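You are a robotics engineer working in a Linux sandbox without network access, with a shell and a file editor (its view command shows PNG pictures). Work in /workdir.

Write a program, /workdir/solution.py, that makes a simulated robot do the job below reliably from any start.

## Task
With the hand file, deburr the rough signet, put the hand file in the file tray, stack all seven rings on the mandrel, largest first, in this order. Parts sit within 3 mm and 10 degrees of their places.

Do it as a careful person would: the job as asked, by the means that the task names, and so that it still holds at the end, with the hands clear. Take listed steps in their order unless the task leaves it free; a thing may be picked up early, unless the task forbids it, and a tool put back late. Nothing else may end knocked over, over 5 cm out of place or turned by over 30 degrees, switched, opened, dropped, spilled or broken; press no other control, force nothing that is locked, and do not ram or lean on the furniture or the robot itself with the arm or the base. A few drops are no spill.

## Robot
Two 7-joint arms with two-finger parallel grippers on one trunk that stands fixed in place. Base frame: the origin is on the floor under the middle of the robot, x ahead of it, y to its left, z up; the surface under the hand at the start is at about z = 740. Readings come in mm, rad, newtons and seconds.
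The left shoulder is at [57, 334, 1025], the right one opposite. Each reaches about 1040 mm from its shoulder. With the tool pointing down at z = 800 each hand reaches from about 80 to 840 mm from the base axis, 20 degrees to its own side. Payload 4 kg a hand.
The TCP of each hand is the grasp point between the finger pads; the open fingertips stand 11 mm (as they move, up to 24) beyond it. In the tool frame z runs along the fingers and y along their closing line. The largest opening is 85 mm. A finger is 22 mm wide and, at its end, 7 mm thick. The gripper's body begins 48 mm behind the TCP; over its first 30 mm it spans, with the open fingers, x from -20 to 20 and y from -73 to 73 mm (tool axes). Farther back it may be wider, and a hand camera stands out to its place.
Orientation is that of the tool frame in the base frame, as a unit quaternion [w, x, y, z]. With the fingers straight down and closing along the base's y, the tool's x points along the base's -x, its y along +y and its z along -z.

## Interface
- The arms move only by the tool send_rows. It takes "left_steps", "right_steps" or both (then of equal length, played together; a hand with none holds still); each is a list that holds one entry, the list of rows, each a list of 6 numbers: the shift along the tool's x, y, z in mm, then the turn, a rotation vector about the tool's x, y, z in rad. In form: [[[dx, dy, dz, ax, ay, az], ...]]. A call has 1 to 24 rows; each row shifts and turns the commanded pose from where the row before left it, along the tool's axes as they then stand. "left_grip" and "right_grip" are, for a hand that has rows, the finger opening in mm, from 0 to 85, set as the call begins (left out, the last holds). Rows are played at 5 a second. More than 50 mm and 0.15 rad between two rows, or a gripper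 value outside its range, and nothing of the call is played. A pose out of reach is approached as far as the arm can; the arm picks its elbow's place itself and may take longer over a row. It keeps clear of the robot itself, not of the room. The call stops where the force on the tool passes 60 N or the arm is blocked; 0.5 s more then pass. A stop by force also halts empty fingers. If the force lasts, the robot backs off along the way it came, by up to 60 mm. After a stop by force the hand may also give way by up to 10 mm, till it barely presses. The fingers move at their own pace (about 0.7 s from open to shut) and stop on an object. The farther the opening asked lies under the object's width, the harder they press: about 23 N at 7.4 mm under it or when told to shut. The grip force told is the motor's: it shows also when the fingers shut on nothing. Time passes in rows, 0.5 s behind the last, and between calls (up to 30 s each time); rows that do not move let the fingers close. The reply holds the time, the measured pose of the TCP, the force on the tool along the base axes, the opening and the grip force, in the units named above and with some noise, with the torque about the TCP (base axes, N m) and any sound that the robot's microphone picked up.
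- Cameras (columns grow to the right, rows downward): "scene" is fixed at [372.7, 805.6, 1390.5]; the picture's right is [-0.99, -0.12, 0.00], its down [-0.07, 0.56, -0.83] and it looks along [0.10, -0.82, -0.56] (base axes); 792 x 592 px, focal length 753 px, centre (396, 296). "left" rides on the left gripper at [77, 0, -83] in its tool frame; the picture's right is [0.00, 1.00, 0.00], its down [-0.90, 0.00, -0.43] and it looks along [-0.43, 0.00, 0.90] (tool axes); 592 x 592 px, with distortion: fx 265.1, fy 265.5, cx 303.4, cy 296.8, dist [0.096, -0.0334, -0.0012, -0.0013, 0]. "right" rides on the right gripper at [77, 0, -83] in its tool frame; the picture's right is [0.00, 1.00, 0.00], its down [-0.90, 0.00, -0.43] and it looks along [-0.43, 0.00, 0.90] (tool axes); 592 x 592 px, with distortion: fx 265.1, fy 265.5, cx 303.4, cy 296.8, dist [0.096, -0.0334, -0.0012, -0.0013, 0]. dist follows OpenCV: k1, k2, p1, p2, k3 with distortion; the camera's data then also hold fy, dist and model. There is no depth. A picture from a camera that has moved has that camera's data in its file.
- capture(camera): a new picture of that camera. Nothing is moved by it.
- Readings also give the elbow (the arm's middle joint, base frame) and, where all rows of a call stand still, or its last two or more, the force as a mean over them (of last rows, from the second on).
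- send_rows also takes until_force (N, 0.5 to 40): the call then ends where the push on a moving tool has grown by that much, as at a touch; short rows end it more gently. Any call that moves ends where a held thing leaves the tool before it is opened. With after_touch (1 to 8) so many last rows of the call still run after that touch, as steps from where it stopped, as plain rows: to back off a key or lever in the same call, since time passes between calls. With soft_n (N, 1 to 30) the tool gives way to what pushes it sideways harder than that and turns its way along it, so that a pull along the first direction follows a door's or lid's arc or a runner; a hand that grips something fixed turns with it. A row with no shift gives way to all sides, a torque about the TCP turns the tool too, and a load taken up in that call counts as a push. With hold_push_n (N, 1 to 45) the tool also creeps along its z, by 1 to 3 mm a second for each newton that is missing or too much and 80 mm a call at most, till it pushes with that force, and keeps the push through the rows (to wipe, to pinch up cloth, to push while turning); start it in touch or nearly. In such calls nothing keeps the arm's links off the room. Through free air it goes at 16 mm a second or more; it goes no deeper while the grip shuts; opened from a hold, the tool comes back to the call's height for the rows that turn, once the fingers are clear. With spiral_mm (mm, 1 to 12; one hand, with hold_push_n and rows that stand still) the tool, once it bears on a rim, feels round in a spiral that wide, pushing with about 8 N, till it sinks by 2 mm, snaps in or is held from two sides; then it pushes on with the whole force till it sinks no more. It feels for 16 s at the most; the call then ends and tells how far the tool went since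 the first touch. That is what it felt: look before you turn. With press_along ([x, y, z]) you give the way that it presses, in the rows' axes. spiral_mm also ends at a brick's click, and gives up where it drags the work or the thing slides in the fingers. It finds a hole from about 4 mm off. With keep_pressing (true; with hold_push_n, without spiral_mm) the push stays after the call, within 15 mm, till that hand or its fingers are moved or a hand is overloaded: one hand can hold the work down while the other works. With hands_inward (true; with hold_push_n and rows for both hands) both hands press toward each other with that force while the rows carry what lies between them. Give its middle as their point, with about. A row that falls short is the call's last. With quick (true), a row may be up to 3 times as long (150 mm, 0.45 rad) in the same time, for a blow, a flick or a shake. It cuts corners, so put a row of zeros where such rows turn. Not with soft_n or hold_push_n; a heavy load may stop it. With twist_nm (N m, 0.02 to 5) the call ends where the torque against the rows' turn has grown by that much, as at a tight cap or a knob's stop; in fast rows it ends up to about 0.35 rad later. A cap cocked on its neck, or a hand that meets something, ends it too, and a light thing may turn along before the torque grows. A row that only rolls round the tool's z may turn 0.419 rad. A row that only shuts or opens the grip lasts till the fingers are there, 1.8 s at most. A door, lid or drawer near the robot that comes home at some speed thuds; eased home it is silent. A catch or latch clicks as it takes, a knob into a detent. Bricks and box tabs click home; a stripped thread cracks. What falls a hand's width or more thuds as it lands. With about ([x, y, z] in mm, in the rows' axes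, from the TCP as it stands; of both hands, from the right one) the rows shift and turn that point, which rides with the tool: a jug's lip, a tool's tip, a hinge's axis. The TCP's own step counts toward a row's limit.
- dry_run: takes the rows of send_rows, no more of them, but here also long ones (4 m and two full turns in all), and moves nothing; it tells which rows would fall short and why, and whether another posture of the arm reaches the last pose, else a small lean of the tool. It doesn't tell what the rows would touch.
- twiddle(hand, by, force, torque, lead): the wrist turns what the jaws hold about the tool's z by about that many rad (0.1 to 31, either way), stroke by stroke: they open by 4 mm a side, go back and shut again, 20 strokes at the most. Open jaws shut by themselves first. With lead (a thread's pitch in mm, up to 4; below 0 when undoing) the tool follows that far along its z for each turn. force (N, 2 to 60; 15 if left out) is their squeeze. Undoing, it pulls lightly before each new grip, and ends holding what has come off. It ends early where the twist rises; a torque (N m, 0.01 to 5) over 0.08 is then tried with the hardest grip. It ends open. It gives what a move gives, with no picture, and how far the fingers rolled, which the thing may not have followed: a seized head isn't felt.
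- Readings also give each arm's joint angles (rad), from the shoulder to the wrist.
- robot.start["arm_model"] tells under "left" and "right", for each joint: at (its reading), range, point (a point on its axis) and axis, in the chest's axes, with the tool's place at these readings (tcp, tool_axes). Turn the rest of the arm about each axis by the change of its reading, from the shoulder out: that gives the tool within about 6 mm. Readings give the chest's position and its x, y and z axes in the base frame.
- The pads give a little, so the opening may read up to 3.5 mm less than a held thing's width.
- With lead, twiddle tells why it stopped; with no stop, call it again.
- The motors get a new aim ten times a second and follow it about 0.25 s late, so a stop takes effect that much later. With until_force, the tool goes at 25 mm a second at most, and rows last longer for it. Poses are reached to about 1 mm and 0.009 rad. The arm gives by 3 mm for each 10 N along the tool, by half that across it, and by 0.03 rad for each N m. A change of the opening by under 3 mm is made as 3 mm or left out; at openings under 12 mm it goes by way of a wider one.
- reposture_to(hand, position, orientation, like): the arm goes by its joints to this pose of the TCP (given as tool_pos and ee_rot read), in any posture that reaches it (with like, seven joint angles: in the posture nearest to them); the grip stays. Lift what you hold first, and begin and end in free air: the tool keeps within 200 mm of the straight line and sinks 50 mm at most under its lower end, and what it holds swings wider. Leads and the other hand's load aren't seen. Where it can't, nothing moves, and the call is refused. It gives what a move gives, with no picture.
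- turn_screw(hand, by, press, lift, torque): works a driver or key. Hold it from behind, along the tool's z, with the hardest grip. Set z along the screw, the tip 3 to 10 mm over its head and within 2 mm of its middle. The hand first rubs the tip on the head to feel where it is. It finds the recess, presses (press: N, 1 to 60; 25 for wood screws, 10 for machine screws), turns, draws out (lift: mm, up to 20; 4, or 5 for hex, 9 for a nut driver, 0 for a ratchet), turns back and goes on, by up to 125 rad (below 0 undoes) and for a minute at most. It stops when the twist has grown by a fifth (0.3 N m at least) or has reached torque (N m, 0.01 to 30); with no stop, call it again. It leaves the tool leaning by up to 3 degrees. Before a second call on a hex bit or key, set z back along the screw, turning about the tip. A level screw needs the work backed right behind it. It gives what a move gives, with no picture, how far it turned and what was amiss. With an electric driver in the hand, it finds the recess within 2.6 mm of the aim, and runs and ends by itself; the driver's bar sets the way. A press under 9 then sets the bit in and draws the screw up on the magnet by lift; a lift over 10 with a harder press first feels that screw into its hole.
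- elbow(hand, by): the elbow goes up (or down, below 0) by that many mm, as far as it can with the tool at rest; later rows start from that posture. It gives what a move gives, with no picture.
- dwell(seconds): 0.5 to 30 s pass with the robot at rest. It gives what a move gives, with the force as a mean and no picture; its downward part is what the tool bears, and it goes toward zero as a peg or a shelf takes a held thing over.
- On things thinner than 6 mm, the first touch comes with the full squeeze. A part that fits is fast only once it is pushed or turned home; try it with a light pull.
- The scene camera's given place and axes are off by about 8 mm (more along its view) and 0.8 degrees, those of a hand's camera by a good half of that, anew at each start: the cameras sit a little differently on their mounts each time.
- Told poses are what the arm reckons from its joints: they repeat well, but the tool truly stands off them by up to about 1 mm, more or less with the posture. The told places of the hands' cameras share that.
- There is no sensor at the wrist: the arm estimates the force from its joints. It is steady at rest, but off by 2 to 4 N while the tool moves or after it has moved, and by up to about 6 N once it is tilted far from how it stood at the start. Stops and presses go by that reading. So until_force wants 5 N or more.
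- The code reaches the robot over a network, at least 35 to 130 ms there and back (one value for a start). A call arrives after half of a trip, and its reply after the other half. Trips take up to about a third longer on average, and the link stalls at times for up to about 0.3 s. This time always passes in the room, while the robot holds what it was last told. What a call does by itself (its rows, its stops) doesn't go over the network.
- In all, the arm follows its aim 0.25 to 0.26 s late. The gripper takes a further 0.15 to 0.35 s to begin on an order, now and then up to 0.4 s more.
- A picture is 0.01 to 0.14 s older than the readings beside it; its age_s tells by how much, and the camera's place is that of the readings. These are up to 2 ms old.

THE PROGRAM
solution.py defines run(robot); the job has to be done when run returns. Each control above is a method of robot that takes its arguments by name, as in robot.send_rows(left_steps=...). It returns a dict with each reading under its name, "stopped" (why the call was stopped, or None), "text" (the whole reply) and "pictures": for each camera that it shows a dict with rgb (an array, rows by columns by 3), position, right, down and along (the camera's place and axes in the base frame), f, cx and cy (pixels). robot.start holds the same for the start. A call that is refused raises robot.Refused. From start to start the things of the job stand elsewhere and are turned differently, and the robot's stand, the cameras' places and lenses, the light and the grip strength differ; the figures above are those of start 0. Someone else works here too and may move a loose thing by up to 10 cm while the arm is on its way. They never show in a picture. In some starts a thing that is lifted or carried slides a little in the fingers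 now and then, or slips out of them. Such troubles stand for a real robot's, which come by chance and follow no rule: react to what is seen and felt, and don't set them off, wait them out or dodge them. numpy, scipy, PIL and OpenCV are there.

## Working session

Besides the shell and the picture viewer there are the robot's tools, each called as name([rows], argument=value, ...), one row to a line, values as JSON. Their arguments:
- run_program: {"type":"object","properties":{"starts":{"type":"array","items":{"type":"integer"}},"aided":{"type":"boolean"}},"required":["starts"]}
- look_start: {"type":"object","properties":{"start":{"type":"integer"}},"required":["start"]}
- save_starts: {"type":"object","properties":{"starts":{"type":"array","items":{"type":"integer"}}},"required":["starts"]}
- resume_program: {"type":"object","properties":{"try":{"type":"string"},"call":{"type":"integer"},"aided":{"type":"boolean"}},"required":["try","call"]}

Start 0 reads:
t: 0.0
left_tool_pos: [404.5, 217.8, 1095.0]
left_ee_rot: [0.0, 0.0, 1.0, 0.0]
left_contact_force: [0.0, 0.0, 0.0]
left_wrist_torque: [0.0, 0.0, 0.0]
left_grip_width: 85.2
left_grip_force: 0.0
left_joint angles: [-0.674, 0.469, -1.508, 1.545, 0.468, 1.566, 2.313]
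left_elbow: [196.9, 454.0, 1403.2]
right_tool_pos: [440.0, -132.9, 1078.0]
right_ee_rot: [0.0, 0.0, 1.0, 0.0]
right_contact_force: [0.0, 0.0, 0.0]
right_wrist_torque: [0.0, 0.0, 0.0]
right_grip_width: 85.2
right_grip_force: 0.1
right_joint angles: [-0.01, 0.361, -0.712, 1.405, 0.234, 1.463, 2.445]
right_elbow: [204.1, -338.0, 1420.0]
chest position: [-0.0, -0.1, 1025.0]
chest axes: [[1.0, -0.0002, 0.0], [0.0002, 1.0, 0.0], [0.0, 0.0, 1.0]]
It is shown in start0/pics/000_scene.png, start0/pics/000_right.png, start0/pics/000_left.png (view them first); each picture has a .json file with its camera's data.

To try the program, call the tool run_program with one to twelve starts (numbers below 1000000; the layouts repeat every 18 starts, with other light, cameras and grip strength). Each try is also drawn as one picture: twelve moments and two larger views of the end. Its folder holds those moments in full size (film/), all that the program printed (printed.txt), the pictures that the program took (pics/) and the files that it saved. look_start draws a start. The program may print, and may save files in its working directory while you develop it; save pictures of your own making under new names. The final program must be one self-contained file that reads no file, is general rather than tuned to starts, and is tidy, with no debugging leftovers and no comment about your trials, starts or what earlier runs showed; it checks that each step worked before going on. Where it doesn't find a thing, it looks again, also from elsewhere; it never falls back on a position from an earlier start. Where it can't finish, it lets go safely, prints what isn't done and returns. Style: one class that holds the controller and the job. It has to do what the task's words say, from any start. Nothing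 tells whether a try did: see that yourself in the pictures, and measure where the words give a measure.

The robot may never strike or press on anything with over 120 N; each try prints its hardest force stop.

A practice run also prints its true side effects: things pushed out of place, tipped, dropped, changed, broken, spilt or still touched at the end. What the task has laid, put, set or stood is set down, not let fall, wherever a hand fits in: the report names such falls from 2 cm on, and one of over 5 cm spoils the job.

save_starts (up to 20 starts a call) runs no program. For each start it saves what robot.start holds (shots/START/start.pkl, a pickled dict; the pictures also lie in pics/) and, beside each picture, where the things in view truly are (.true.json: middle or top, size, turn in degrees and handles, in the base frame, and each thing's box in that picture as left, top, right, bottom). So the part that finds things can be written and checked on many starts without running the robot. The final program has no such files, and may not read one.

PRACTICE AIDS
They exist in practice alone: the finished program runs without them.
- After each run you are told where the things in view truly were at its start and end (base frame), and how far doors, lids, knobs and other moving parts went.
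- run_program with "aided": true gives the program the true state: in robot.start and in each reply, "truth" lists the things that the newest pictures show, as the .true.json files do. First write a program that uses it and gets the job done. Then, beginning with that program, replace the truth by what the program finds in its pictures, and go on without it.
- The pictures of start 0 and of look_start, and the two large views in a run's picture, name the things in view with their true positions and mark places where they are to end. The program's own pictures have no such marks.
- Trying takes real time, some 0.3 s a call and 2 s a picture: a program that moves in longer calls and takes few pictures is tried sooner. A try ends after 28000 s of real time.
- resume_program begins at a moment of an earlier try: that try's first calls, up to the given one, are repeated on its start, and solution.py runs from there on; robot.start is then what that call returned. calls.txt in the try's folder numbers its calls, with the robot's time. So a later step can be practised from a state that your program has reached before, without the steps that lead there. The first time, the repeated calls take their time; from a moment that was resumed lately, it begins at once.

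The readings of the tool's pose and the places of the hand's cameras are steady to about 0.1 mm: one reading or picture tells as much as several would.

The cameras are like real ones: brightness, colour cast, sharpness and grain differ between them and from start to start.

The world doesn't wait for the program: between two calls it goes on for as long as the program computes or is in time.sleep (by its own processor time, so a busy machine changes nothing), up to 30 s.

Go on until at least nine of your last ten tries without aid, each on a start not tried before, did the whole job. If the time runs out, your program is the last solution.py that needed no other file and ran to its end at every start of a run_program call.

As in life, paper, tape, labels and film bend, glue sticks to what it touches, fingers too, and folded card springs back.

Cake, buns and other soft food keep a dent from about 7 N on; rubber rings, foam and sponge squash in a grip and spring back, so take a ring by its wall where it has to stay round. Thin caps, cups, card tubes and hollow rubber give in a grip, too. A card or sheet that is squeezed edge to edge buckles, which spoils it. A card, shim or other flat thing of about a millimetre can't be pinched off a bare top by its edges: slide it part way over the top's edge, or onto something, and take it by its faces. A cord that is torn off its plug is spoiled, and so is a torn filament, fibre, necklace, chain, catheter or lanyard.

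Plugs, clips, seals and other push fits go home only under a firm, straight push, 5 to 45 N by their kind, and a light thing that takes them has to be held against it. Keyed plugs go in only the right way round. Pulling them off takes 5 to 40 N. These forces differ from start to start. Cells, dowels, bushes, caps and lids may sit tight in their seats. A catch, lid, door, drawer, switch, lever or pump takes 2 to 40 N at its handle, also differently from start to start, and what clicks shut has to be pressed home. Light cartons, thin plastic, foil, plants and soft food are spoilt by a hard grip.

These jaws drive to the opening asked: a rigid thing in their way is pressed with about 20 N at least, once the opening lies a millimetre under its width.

```bash
cd /workdir; ls -laR . | head -50; for f in start0/pics/*.json; do echo $f; cat $f; echo; done; nproc; python3 -V
```

```text
.:
total 16
drwxr-xr-x  4 agent agent 4096 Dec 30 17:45 .
drwxr-xr-x 22 root  root  4096 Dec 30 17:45 ..
drwxr-xr-x  2 agent agent 4096 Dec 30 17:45 pics
drwxr-xr-x  3 agent agent 4096 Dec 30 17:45 start0

./pics:
total 8
drwxr-xr-x 2 agent agent 4096 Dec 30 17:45 .
drwxr-xr-x 4 agent agent 4096 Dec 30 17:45 ..

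./start0:
total 12
drwxr-xr-x 3 agent agent 4096 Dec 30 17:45 .
drwxr-xr-x 4 agent agent 4096 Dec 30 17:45 ..
drwxr-xr-x 2 agent agent 4096 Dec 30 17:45 pics

./start0/pics:
total 1548
drwxr-xr-x 2 agent agent   4096 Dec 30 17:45 .
drwxr-xr-x 3 agent agent   4096 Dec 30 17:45 ..
-rw-r--r-- 1 agent agent    274 Jan  1  1970 000_left.json
-rw-r--r-- 1 agent agent 407301 Jan  1  1970 000_left.png
-rw-r--r-- 1 agent agent    272 Jan  1  1970 000_right.json
-rw-r--r-- 1 agent agent 405900 Jan  1  1970 000_right.png
-rw-r--r-- 1 agent agent    196 Jan  1  1970 000_scene.json
-rw-r--r-- 1 agent agent 743853 Jan  1  1970 000_scene.png
start0/pics/000_left.json
{"position": [328.4, 218.4, 1177.6], "right": [0.0011, 1.0, -0.0002], "down": [0.9035, -0.0008, 0.4286], "along": [0.4286, -0.0005, -0.9035], "f": 265.1, "cx": 303.4, "cy": 296.8, "fy": 265.5, "dist": [0.096, -0.0334, -0.0012, -0.0013, 0], "model": "radial", "age_s": 0.049}
start0/pics/000_right.json
{"position": [364.4, -132.9, 1160.8], "right": [0.0009, 1.0, -0.0], "down": [0.9033, -0.0008, 0.4289], "along": [0.4289, -0.0005, -0.9033], "f": 265.1, "cx": 303.4, "cy": 296.8, "fy": 265.5, "dist": [0.096, -0.0334, -0.0012, -0.0013, 0], "model": "radial", "age_s": 0.029}
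start0/pics/000_scene.json
{"position": [372.7, 805.6, 1390.5], "right": [-0.9924, -0.1234, 0.0], "down": [-0.069, 0.5551, -0.8289], "along": [0.1023, -0.8226, -0.5593], "f": 753.0, "cx": 396.0, "cy": 296.0, "age_s": 0.035}
2
Python 3.13.15
```

View /workdir/start0/pics/000_scene.png

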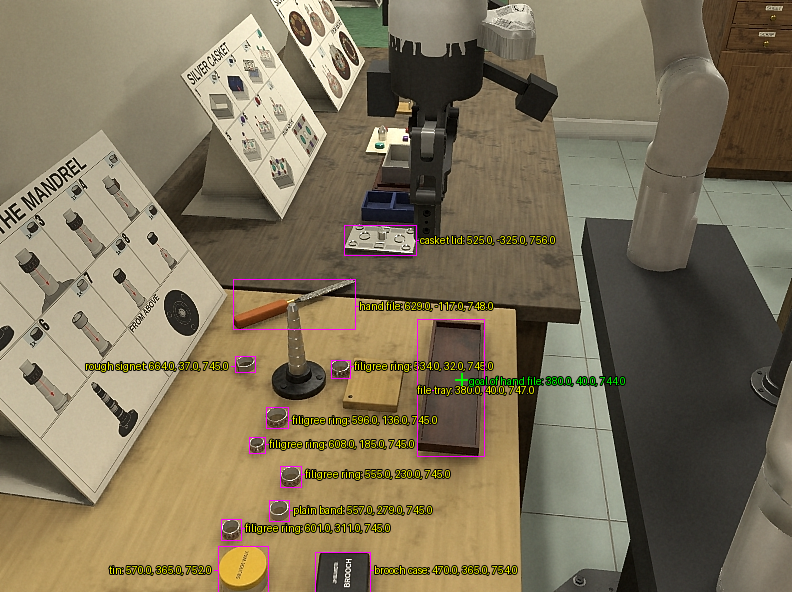

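View /workdir/start0/pics/000_right.png

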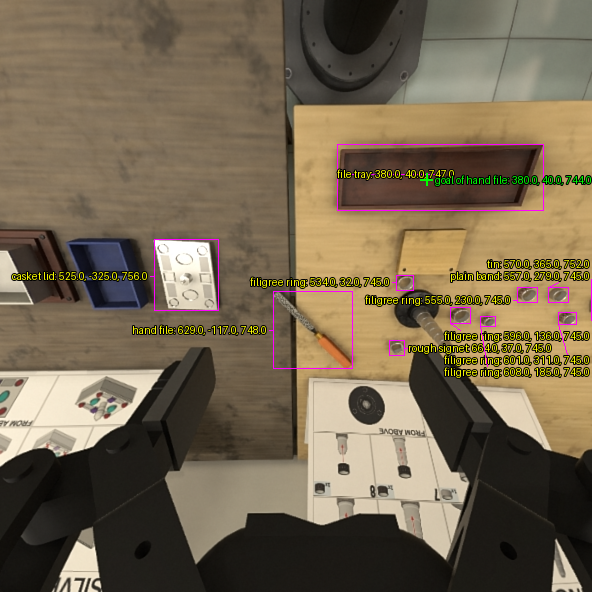

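View /workdir/start0/pics/000_left.png

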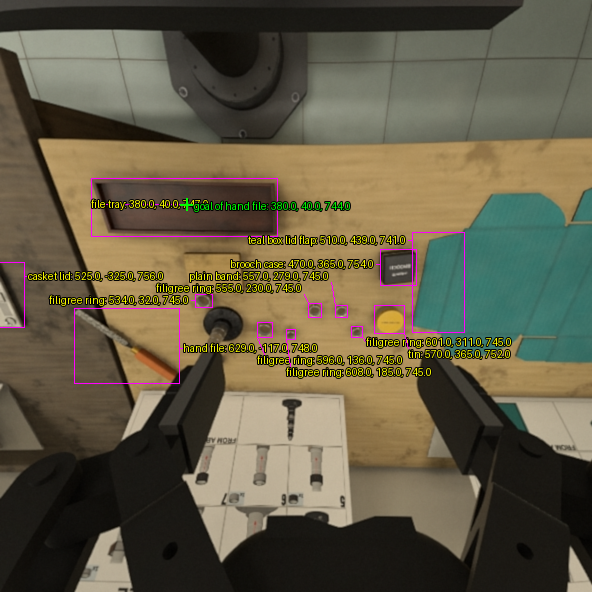

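save_starts(starts=[0,1,2,3,4,5,6,7,8,9,10,11,12,13,14,15,16,17])

```text
shots/0: start.pkl, pics/000_scene.true.json, pics/000_right.true.json, pics/000_left.true.json
shots/1: start.pkl, pics/000_scene.true.json, pics/000_right.true.json, pics/000_left.true.json
shots/2: start.pkl, pics/000_scene.true.json, pics/000_right.true.json, pics/000_left.true.json
shots/3: start.pkl, pics/000_scene.true.json, pics/000_right.true.json, pics/000_left.true.json
shots/4: start.pkl, pics/000_scene.true.json, pics/000_right.true.json, pics/000_left.true.json
shots/5: start.pkl, pics/000_scene.true.json, pics/000_right.true.json, pics/000_left.true.json
shots/6: start.pkl, pics/000_scene.true.json, pics/000_right.true.json, pics/000_left.true.json
shots/7: start.pkl, pics/000_scene.true.json, pics/000_right.true.json, pics/000_left.true.json
shots/8: start.pkl, pics/000_scene.true.json, pics/000_right.true.json, pics/000_left.true.json
shots/9: start.pkl, pics/000_scene.true.json, pics/000_right.true.json, pics/000_left.true.json
shots/10: start.pkl, pics/000_scene.true.json, pics/000_right.true.json, pics/000_left.true.json
shots/11: start.pkl, pics/000_scene.true.json, pics/000_right.true.json, pics/000_left.true.json
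shots/12: start.pkl, pics/000_scene.true.json, pics/000_right.true.json, pics/000_left.true.json
shots/13: start.pkl, pics/000_scene.true.json, pics/000_right.true.json, pics/000_left.true.json
shots/14: start.pkl, pics/000_scene.true.json, pics/000_right.true.json, pics/000_left.true.json
shots/15: start.pkl, pics/000_scene.true.json, pics/000_right.true.json, pics/000_left.true.json
shots/16: start.pkl, pics/000_scene.true.json, pics/000_right.true.json, pics/000_left.true.json
shots/17: start.pkl, pics/000_scene.true.json, pics/000_right.true.json, pics/000_left.true.json
```

```bash
cd /workdir; ls -R shots/0; for f in shots/0/pics/*.true.json; do echo $f; cat $f; echo; done; python3 -c "
import pickle,numpy as np
d=pickle.load(open('shots/0/start.pkl','rb'))
for k,v in d.items():
    if k=='pictures':
        for c,p in v.items(): print(c,{kk:(vv if kk!='rgb' else vv.shape) for kk,vv in p.items()})
    else: print(k,':',v)
"
```

```text
shots/0:
pics
start.pkl

shots/0/pics:
000_left.json
000_left.png
000_left.true.json
000_right.json
000_right.png
000_right.true.json
000_scene.json
000_scene.png
000_scene.true.json
shots/0/pics/000_left.true.json
{"time_s": 0.0, "things": [{"name": "hand file", "centre": [629.0, -117.0, 748.0], "size": [203.0, 17.0, 17.0], "yaw": -138.0, "tilt": 0, "foot_top_z": [740.0, 757.0], "box": [74, 308, 179, 383]}, {"name": "rough signet", "centre": [664.0, 37.0, 745.0], "size": [24.0, 23.0, 11.0], "yaw": 29.0, "tilt": 0, "foot_top_z": [740.0, 751.0]}, {"name": "file tray", "top": [380.0, 40.0, 744.0], "size": [242.0, 62.0], "yaw": -90.0}, {"name": "filigree ring", "centre": [596.0, 136.0, 745.0], "size": [27.0, 27.0, 11.0], "yaw": 130.0, "tilt": 0, "foot_top_z": [740.0, 751.0], "box": [257, 322, 272, 337]}, {"name": "filigree ring", "centre":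 [534.0, 32.0, 745.0], "size": [26.0, 25.0, 11.0], "yaw": -98.0, "tilt": 0, "foot_top_z": [740.0, 751.0], "box": [195, 294, 212, 307]}, {"name": "filigree ring", "centre": [555.0, 230.0, 745.0], "size": [23.0, 22.0, 11.0], "yaw": 15.0, "tilt": 0, "foot_top_z": [740.0, 751.0], "box": [308, 303, 321, 317]}, {"name": "plain band", "centre": [557.0, 279.0, 745.0], "size": [21.0, 20.0, 10.0], "yaw": -51.0, "tilt": 0, "foot_top_z": [740.0, 750.0], "box": [335, 305, 347, 317]}, {"name": "filigree ring", "centre": [601.0, 311.0, 745.0], "size": [20.0, 19.0, 11.0], "yaw": -15.0, "tilt": 0, "foot_top_z": [740.0, 751.0], "box": [351, 326, 362, 337]}, {"name": "filigree ring", "centre": [608.0, 185.0, 745.0], "size": [18.0, 18.0, 10.0], "yaw": -68.0, "tilt": 0, "foot_top_z": [740.0, 750.0], "box": [286, 329, 295, 339]}, {"name": "brooch case", "centre": [470.0, 365.0, 754.0], "size": [50.0, 50.0, 28.0], "yaw": -84.0, "tilt": 0, "foot_top_z": [740.0, 768.0], "box": [380, 249, 416, 285]}, {"name": "file tray", "centre": [380.0, 40.0, 747.0], "size": [254.0, 74.0, 14.0], "yaw": -90.0, "tilt": 0, "foot_top_z": [740.0, 754.0], "box": [91, 178, 277, 236]}, {"name": "casket lid", "centre": [525.0, -325.0, 756.0], "size": [118.0, 82.0, 32.0], "yaw": -2.0, "tilt": 0, "foot_top_z": [740.0, 772.0], "box": [-11, 262, 24, 327]}, {"name": "tin", "centre": [570.0, 365.0, 752.0], "size": [47.0, 47.0, 24.0], "yaw": -90.0, "tilt": 0, "foot_top_z": [740.0, 764.0], "box": [374, 305, 404, 333]}, {"name": "teal box lid flap", "centre": [510.0, 439.0, 741.0], "handles": [[510.0, 422.0, 741.0]], "moves": "turns", "axis": [-1.0, 0.0, 0.0], "pivot": [510.0, 464.0, 741.0], "now": 0.0, "shut_open": [90.0, 0.0], "box": [412, 232, 464, 332]}]}
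shots/0/pics/000_right.true.json
{"time_s": 0.0, "things": [{"name": "hand file", "centre": [629.0, -117.0, 748.0], "size": [203.0, 17.0, 17.0], "yaw": -138.0, "tilt": 0, "foot_top_z": [740.0, 757.0], "box": [273, 291, 352, 368]}, {"name": "rough signet", "centre": [664.0, 37.0, 745.0], "size": [24.0, 23.0, 11.0], "yaw": 29.0, "tilt": 0, "foot_top_z": [740.0, 751.0], "box": [389, 340, 404, 355]}, {"name": "file tray", "top": [380.0, 40.0, 744.0], "size": [242.0, 62.0], "yaw": -90.0}, {"name": "filigree ring", "centre": [596.0, 136.0, 745.0], "size": [27.0, 27.0, 11.0], "yaw": 130.0, "tilt": 0, "foot_top_z": [740.0, 751.0], "box": [450, 307, 470, 323]}, {"name": "filigree ring", "centre": [534.0, 32.0, 745.0], "size": [26.0, 25.0, 11.0], "yaw": -98.0, "tilt": 0, "foot_top_z": [740.0, 751.0], "box": [396, 275, 413, 290]}, {"name": "filigree ring", "centre": [555.0, 230.0, 745.0], "size": [23.0, 22.0, 11.0], "yaw": 15.0, "tilt": 0, "foot_top_z": [740.0, 751.0], "box": [517, 287, 537, 302]}, {"name": "plain band", "centre": [557.0, 279.0, 745.0], "size": [21.0, 20.0, 10.0], "yaw": -51.0, "tilt": 0, "foot_top_z": [740.0, 750.0], "box": [548, 287, 568, 302]}, {"name": "filigree ring", "centre": [601.0, 311.0, 745.0], "size": [20.0, 19.0, 11.0], "yaw": -15.0, "tilt": 0, "foot_top_z": [740.0, 751.0], "box": [558, 312, 576, 324]}, {"name": "filigree ring", "centre": [608.0, 185.0, 745.0], "size": [18.0, 18.0, 10.0], "yaw": -68.0, "tilt": 0, "foot_top_z": [740.0, 750.0], "box": [480, 316, 495, 326]}, {"name": "brooch case", "centre": [470.0, 365.0, 754.0], "size": [50.0, 50.0, 28.0], "yaw": -84.0, "tilt": 0, "foot_top_z": [740.0, 768.0]}, {"name": "file tray", "centre": [380.0, 40.0, 747.0], "size": [254.0, 74.0, 14.0], "yaw": -90.0, "tilt": 0, "foot_top_z": [740.0, 754.0], "box":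 [337, 144, 543, 210]}, {"name": "casket lid", "centre": [525.0, -325.0, 756.0], "size": [118.0, 82.0, 32.0], "yaw": -2.0, "tilt": 0, "foot_top_z": [740.0, 772.0], "box": [154, 239, 218, 310]}, {"name": "tin", "centre": [570.0, 365.0, 752.0], "size": [47.0, 47.0, 24.0], "yaw": -90.0, "tilt": 0, "foot_top_z": [740.0, 764.0], "box": [591, 288, 615, 320]}, {"name": "teal box lid flap", "centre": [510.0, 439.0, 741.0], "handles": [[510.0, 422.0, 741.0]], "moves": "turns", "axis": [-1.0, 0.0, 0.0], "pivot": [510.0, 464.0, 741.0], "now": 0.0, "shut_open": [90.0, 0.0]}]}
shots/0/pics/000_scene.true.json
{"time_s": 0.0, "things": [{"name": "hand file", "centre": [629.0, -117.0, 748.0], "size": [203.0, 17.0, 17.0], "yaw": -138.0, "tilt": 0, "foot_top_z": [740.0, 757.0], "box": [233, 279, 355, 329]}, {"name": "rough signet", "centre": [664.0, 37.0, 745.0], "size": [24.0, 23.0, 11.0], "yaw": 29.0, "tilt": 0, "foot_top_z": [740.0, 751.0], "box": [235, 356, 255, 372]}, {"name": "file tray", "top": [380.0, 40.0, 744.0], "size": [242.0, 62.0], "yaw": -90.0}, {"name": "filigree ring", "centre": [596.0, 136.0, 745.0], "size": [27.0, 27.0, 11.0], "yaw": 130.0, "tilt": 0, "foot_top_z": [740.0, 751.0], "box": [266, 407, 288, 428]}, {"name": "filigree ring", "centre": [534.0, 32.0, 745.0], "size": [26.0, 25.0, 11.0], "yaw": -98.0, "tilt": 0, "foot_top_z": [740.0, 751.0], "box": [331, 360, 350, 378]}, {"name": "filigree ring", "centre": [555.0, 230.0, 745.0], "size": [23.0, 22.0, 11.0], "yaw": 15.0, "tilt": 0, "foot_top_z": [740.0, 751.0], "box": [280, 466, 301, 487]}, {"name": "plain band", "centre": [557.0, 279.0, 745.0], "size": [21.0, 20.0, 10.0], "yaw": -51.0, "tilt": 0, "foot_top_z": [740.0, 750.0], "box": [269, 500, 289, 521]}, {"name": "filigree ring", "centre": [601.0, 311.0, 745.0],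 "size": [20.0, 19.0, 11.0], "yaw": -15.0, "tilt": 0, "foot_top_z": [740.0, 751.0], "box": [221, 519, 241, 540]}, {"name": "filigree ring", "centre": [608.0, 185.0, 745.0], "size": [18.0, 18.0, 10.0], "yaw": -68.0, "tilt": 0, "foot_top_z": [740.0, 750.0], "box": [249, 437, 265, 453]}, {"name": "brooch case", "centre": [470.0, 365.0, 754.0], "size": [50.0, 50.0, 28.0], "yaw": -84.0, "tilt": 0, "foot_top_z": [740.0, 768.0], "box": [315, 552, 370, 592]}, {"name": "file tray", "centre": [380.0, 40.0, 747.0], "size": [254.0, 74.0, 14.0], "yaw": -90.0, "tilt": 0, "foot_top_z": [740.0, 754.0], "box": [417, 319, 484, 456]}, {"name": "casket lid", "centre": [525.0, -325.0, 756.0], "size": [118.0, 82.0, 32.0], "yaw": -2.0, "tilt": 0, "foot_top_z": [740.0, 772.0], "box": [344, 225, 416, 255]}, {"name": "tin", "centre": [570.0, 365.0, 752.0], "size": [47.0, 47.0, 24.0], "yaw": -90.0, "tilt": 0, "foot_top_z": [740.0, 764.0], "box": [218, 546, 268, 592]}, {"name": "teal box lid flap", "centre": [510.0, 439.0, 741.0], "handles": [[510.0, 422.0, 741.0]], "moves": "turns", "axis": [-1.0, 0.0, 0.0], "pivot": [510.0, 464.0, 741.0], "now": 0.0, "shut_open": [90.0, 0.0]}]}
stopped : None
text : t: 0.0
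left_tool_pos: [404.5, 217.8, 1095.0]
left_ee_rot: [0.0, 0.0, 1.0, 0.0]
left_contact_force: [0.0, 0.0, 0.0]
left_wrist_torque: [0.0, 0.0, 0.0]
left_grip_width: 85.2
left_grip_force: 0.0
left_joint angles: [-0.674, 0.469, -1.508, 1.545, 0.468, 1.566, 2.313]
left_elbow: [196.9, 454.0, 1403.2]
right_tool_pos: [440.0, -132.9, 1078.0]
right_ee_rot: [0.0, 0.0, 1.0, 0.0]
right_contact_force: [0.0, 0.0, 0.0]
right_wrist_torque: [0.0, 0.0, 0.0]
right_grip_width: 85.2
right_grip_force: 0.1
right_joint angles: [-0.01, 0.361, -0.712, 1.405, 0.234, 1.463, 2.445]
right_elbow: [204.1, -338.0, 1420.0]
chest position: [-0.0, -0.1, 1025.0]
chest axes: [[1.0, -0.0002, 0.0], [0.0002, 1.0, 0.0], [0.0, 0.0, 1.0]]
t : 0.0
left_tool_pos : [404.5, 217.8, 1095.0]
left_ee_rot : [0.0, 0.0, 1.0, 0.0]
left_contact_force : [0.0, 0.0, 0.0]
left_wrist_torque : [0.0, 0.0, 0.0]
left_grip_width : 85.2
left_grip_force : 0.0
left_joint angles : [-0.674, 0.469, -1.508, 1.545, 0.468, 1.566, 2.313]
left_elbow : [196.9, 454.0, 1403.2]
right_tool_pos : [440.0, -132.9, 1078.0]
right_ee_rot : [0.0, 0.0, 1.0, 0.0]
right_contact_force : [0.0, 0.0, 0.0]
right_wrist_torque : [0.0, 0.0, 0.0]
right_grip_width : 85.2
right_grip_force : 0.1
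right_joint angles : [-0.01, 0.361, -0.712, 1.405, 0.234, 1.463, 2.445]
right_elbow : [204.1, -338.0, 1420.0]
chest position : [-0.0, -0.1, 1025.0]
chest axes : [[1.0, -0.0002, 0.0], [0.0002, 1.0, 0.0], [0.0, 0.0, 1.0]]
scene {'position': array([ 372.7,  805.6, 1390.5]), 'right': array([-0.9924, -0.1234,  0.    ]), 'down': array([-0.069 ,  0.5551, -0.8289]), 'along': array([ 0.1023, -0.8226, -0.5593]), 'f': 753.0, 'cx': 396.0, 'cy': 296.0, 'age_s': 0.035, 'rgb': (592, 792, 3)}
right {'position': array([ 364.4, -132.9, 1160.8]), 'right': array([ 9.e-04,  1.e+00, -0.e+00]), 'down': array([ 9.033e-01, -8.000e-04,  4.289e-01]), 'along': array([ 4.289e-01, -5.000e-04, -9.033e-01]), 'f': 265.1, 'cx': 303.4, 'cy': 296.8, 'fy': 265.5, 'dist': array([ 0.096 , -0.0334, -0.0012, -0.0013,  0.    ]), 'model': 'radial', 'age_s': 0.029, 'rgb': (592, 592, 3)}
left {'position': array([ 328.4,  218.4, 1177.6]), 'right': array([ 1.1e-03,  1.0e+00, -2.0e-04]), 'down': array([ 9.035e-01, -8.000e-04,  4.286e-01]), 'along': array([ 4.286e-01, -5.000e-04, -9.035e-01]), 'f': 265.1, 'cx': 303.4, 'cy': 296.8, 'fy': 265.5, 'dist': array([ 0.096 , -0.0334, -0.0012, -0.0013,  0.    ]), 'model': 'radial', 'age_s': 0.049, 'rgb': (592, 592, 3)}
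arm_model : {'left': {'at': [-0.67335, 0.4688, -1.50849, 1.54462, 0.4674, 1.56608, 2.31204], 'range': [[-3.05433, 3.05433], [-2.19911, 2.19911], [-3.05433, 3.05433], [0.03491, 2.53073], [-3.05433, 3.05433], [-2.04204, 2.04204], [-3.05433, 3.05433]], 'point': [[60.0, 330.0, -128.4], [56.6, 334.2, 0.0], [127.0, 398.5, 187.7], [197.1, 453.9, 378.2], [333.6, 296.2, 380.1], [404.9, 217.9, 379.6], [404.8, 217.8, 212.2]], 'axis': [[0.0, 0.0, -1.0], [-0.6236, 0.7818, 0.0], [0.3532, 0.2818, 0.8921], [0.6572, 0.6039, -0.451], [0.6749, -0.7379, -0.0047], [0.7379, 0.6749, -0.0004], [-0.0004, -0.0002, -1.0]], 'slides': [False, False, False, False, False, False, False], 'tcp': [404.7, 217.8, 70.1], 'tool_axes': [[-1.0, 0.0005, 0.0004], [0.0005, 1.0, -0.0002], [-0.0004, -0.0002, -1.0]]}, 'right': {'at': [-0.0096, 0.36059, -0.71279, 1.40429, 0.23422, 1.46276, 2.44538], 'range': [[-3.05433, 3.05433], [-2.19911, 2.19911], [-3.05433, 3.05433], [0.03491, 2.53073], [-3.05433, 3.05433], [-2.04204, 2.04204], [-3.05433, 3.05433]], 'point': [[60.0, -330.0, -128.4], [59.9, -335.4, 0.0], [134.1, -342.5, 196.8], [204.5, -338.3, 395.2], [359.6, -200.6, 374.1], [440.3, -132.9, 362.6], [440.2, -132.8, 195.2]], 'axis': [[0.0, 0.0, 1.0], [0.0097, 1.0, 0.0], [-0.3529, 0.0034, -0.9357], [-0.6045, 0.7625, 0.2307], [-0.7628, -0.6375, 0.1081], [-0.6413, 0.7673, 0.0001], [0.0003, 0.0001, 1.0]], 'slides': [False, False, False, False, False, False, False], 'tcp': [440.1, -132.8, 53.1], 'tool_axes': [[-1.0, 0.0002, 0.0003], [0.0002, 1.0, -0.0001], [-0.0003, -0.0001, -1.0]]}}
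```

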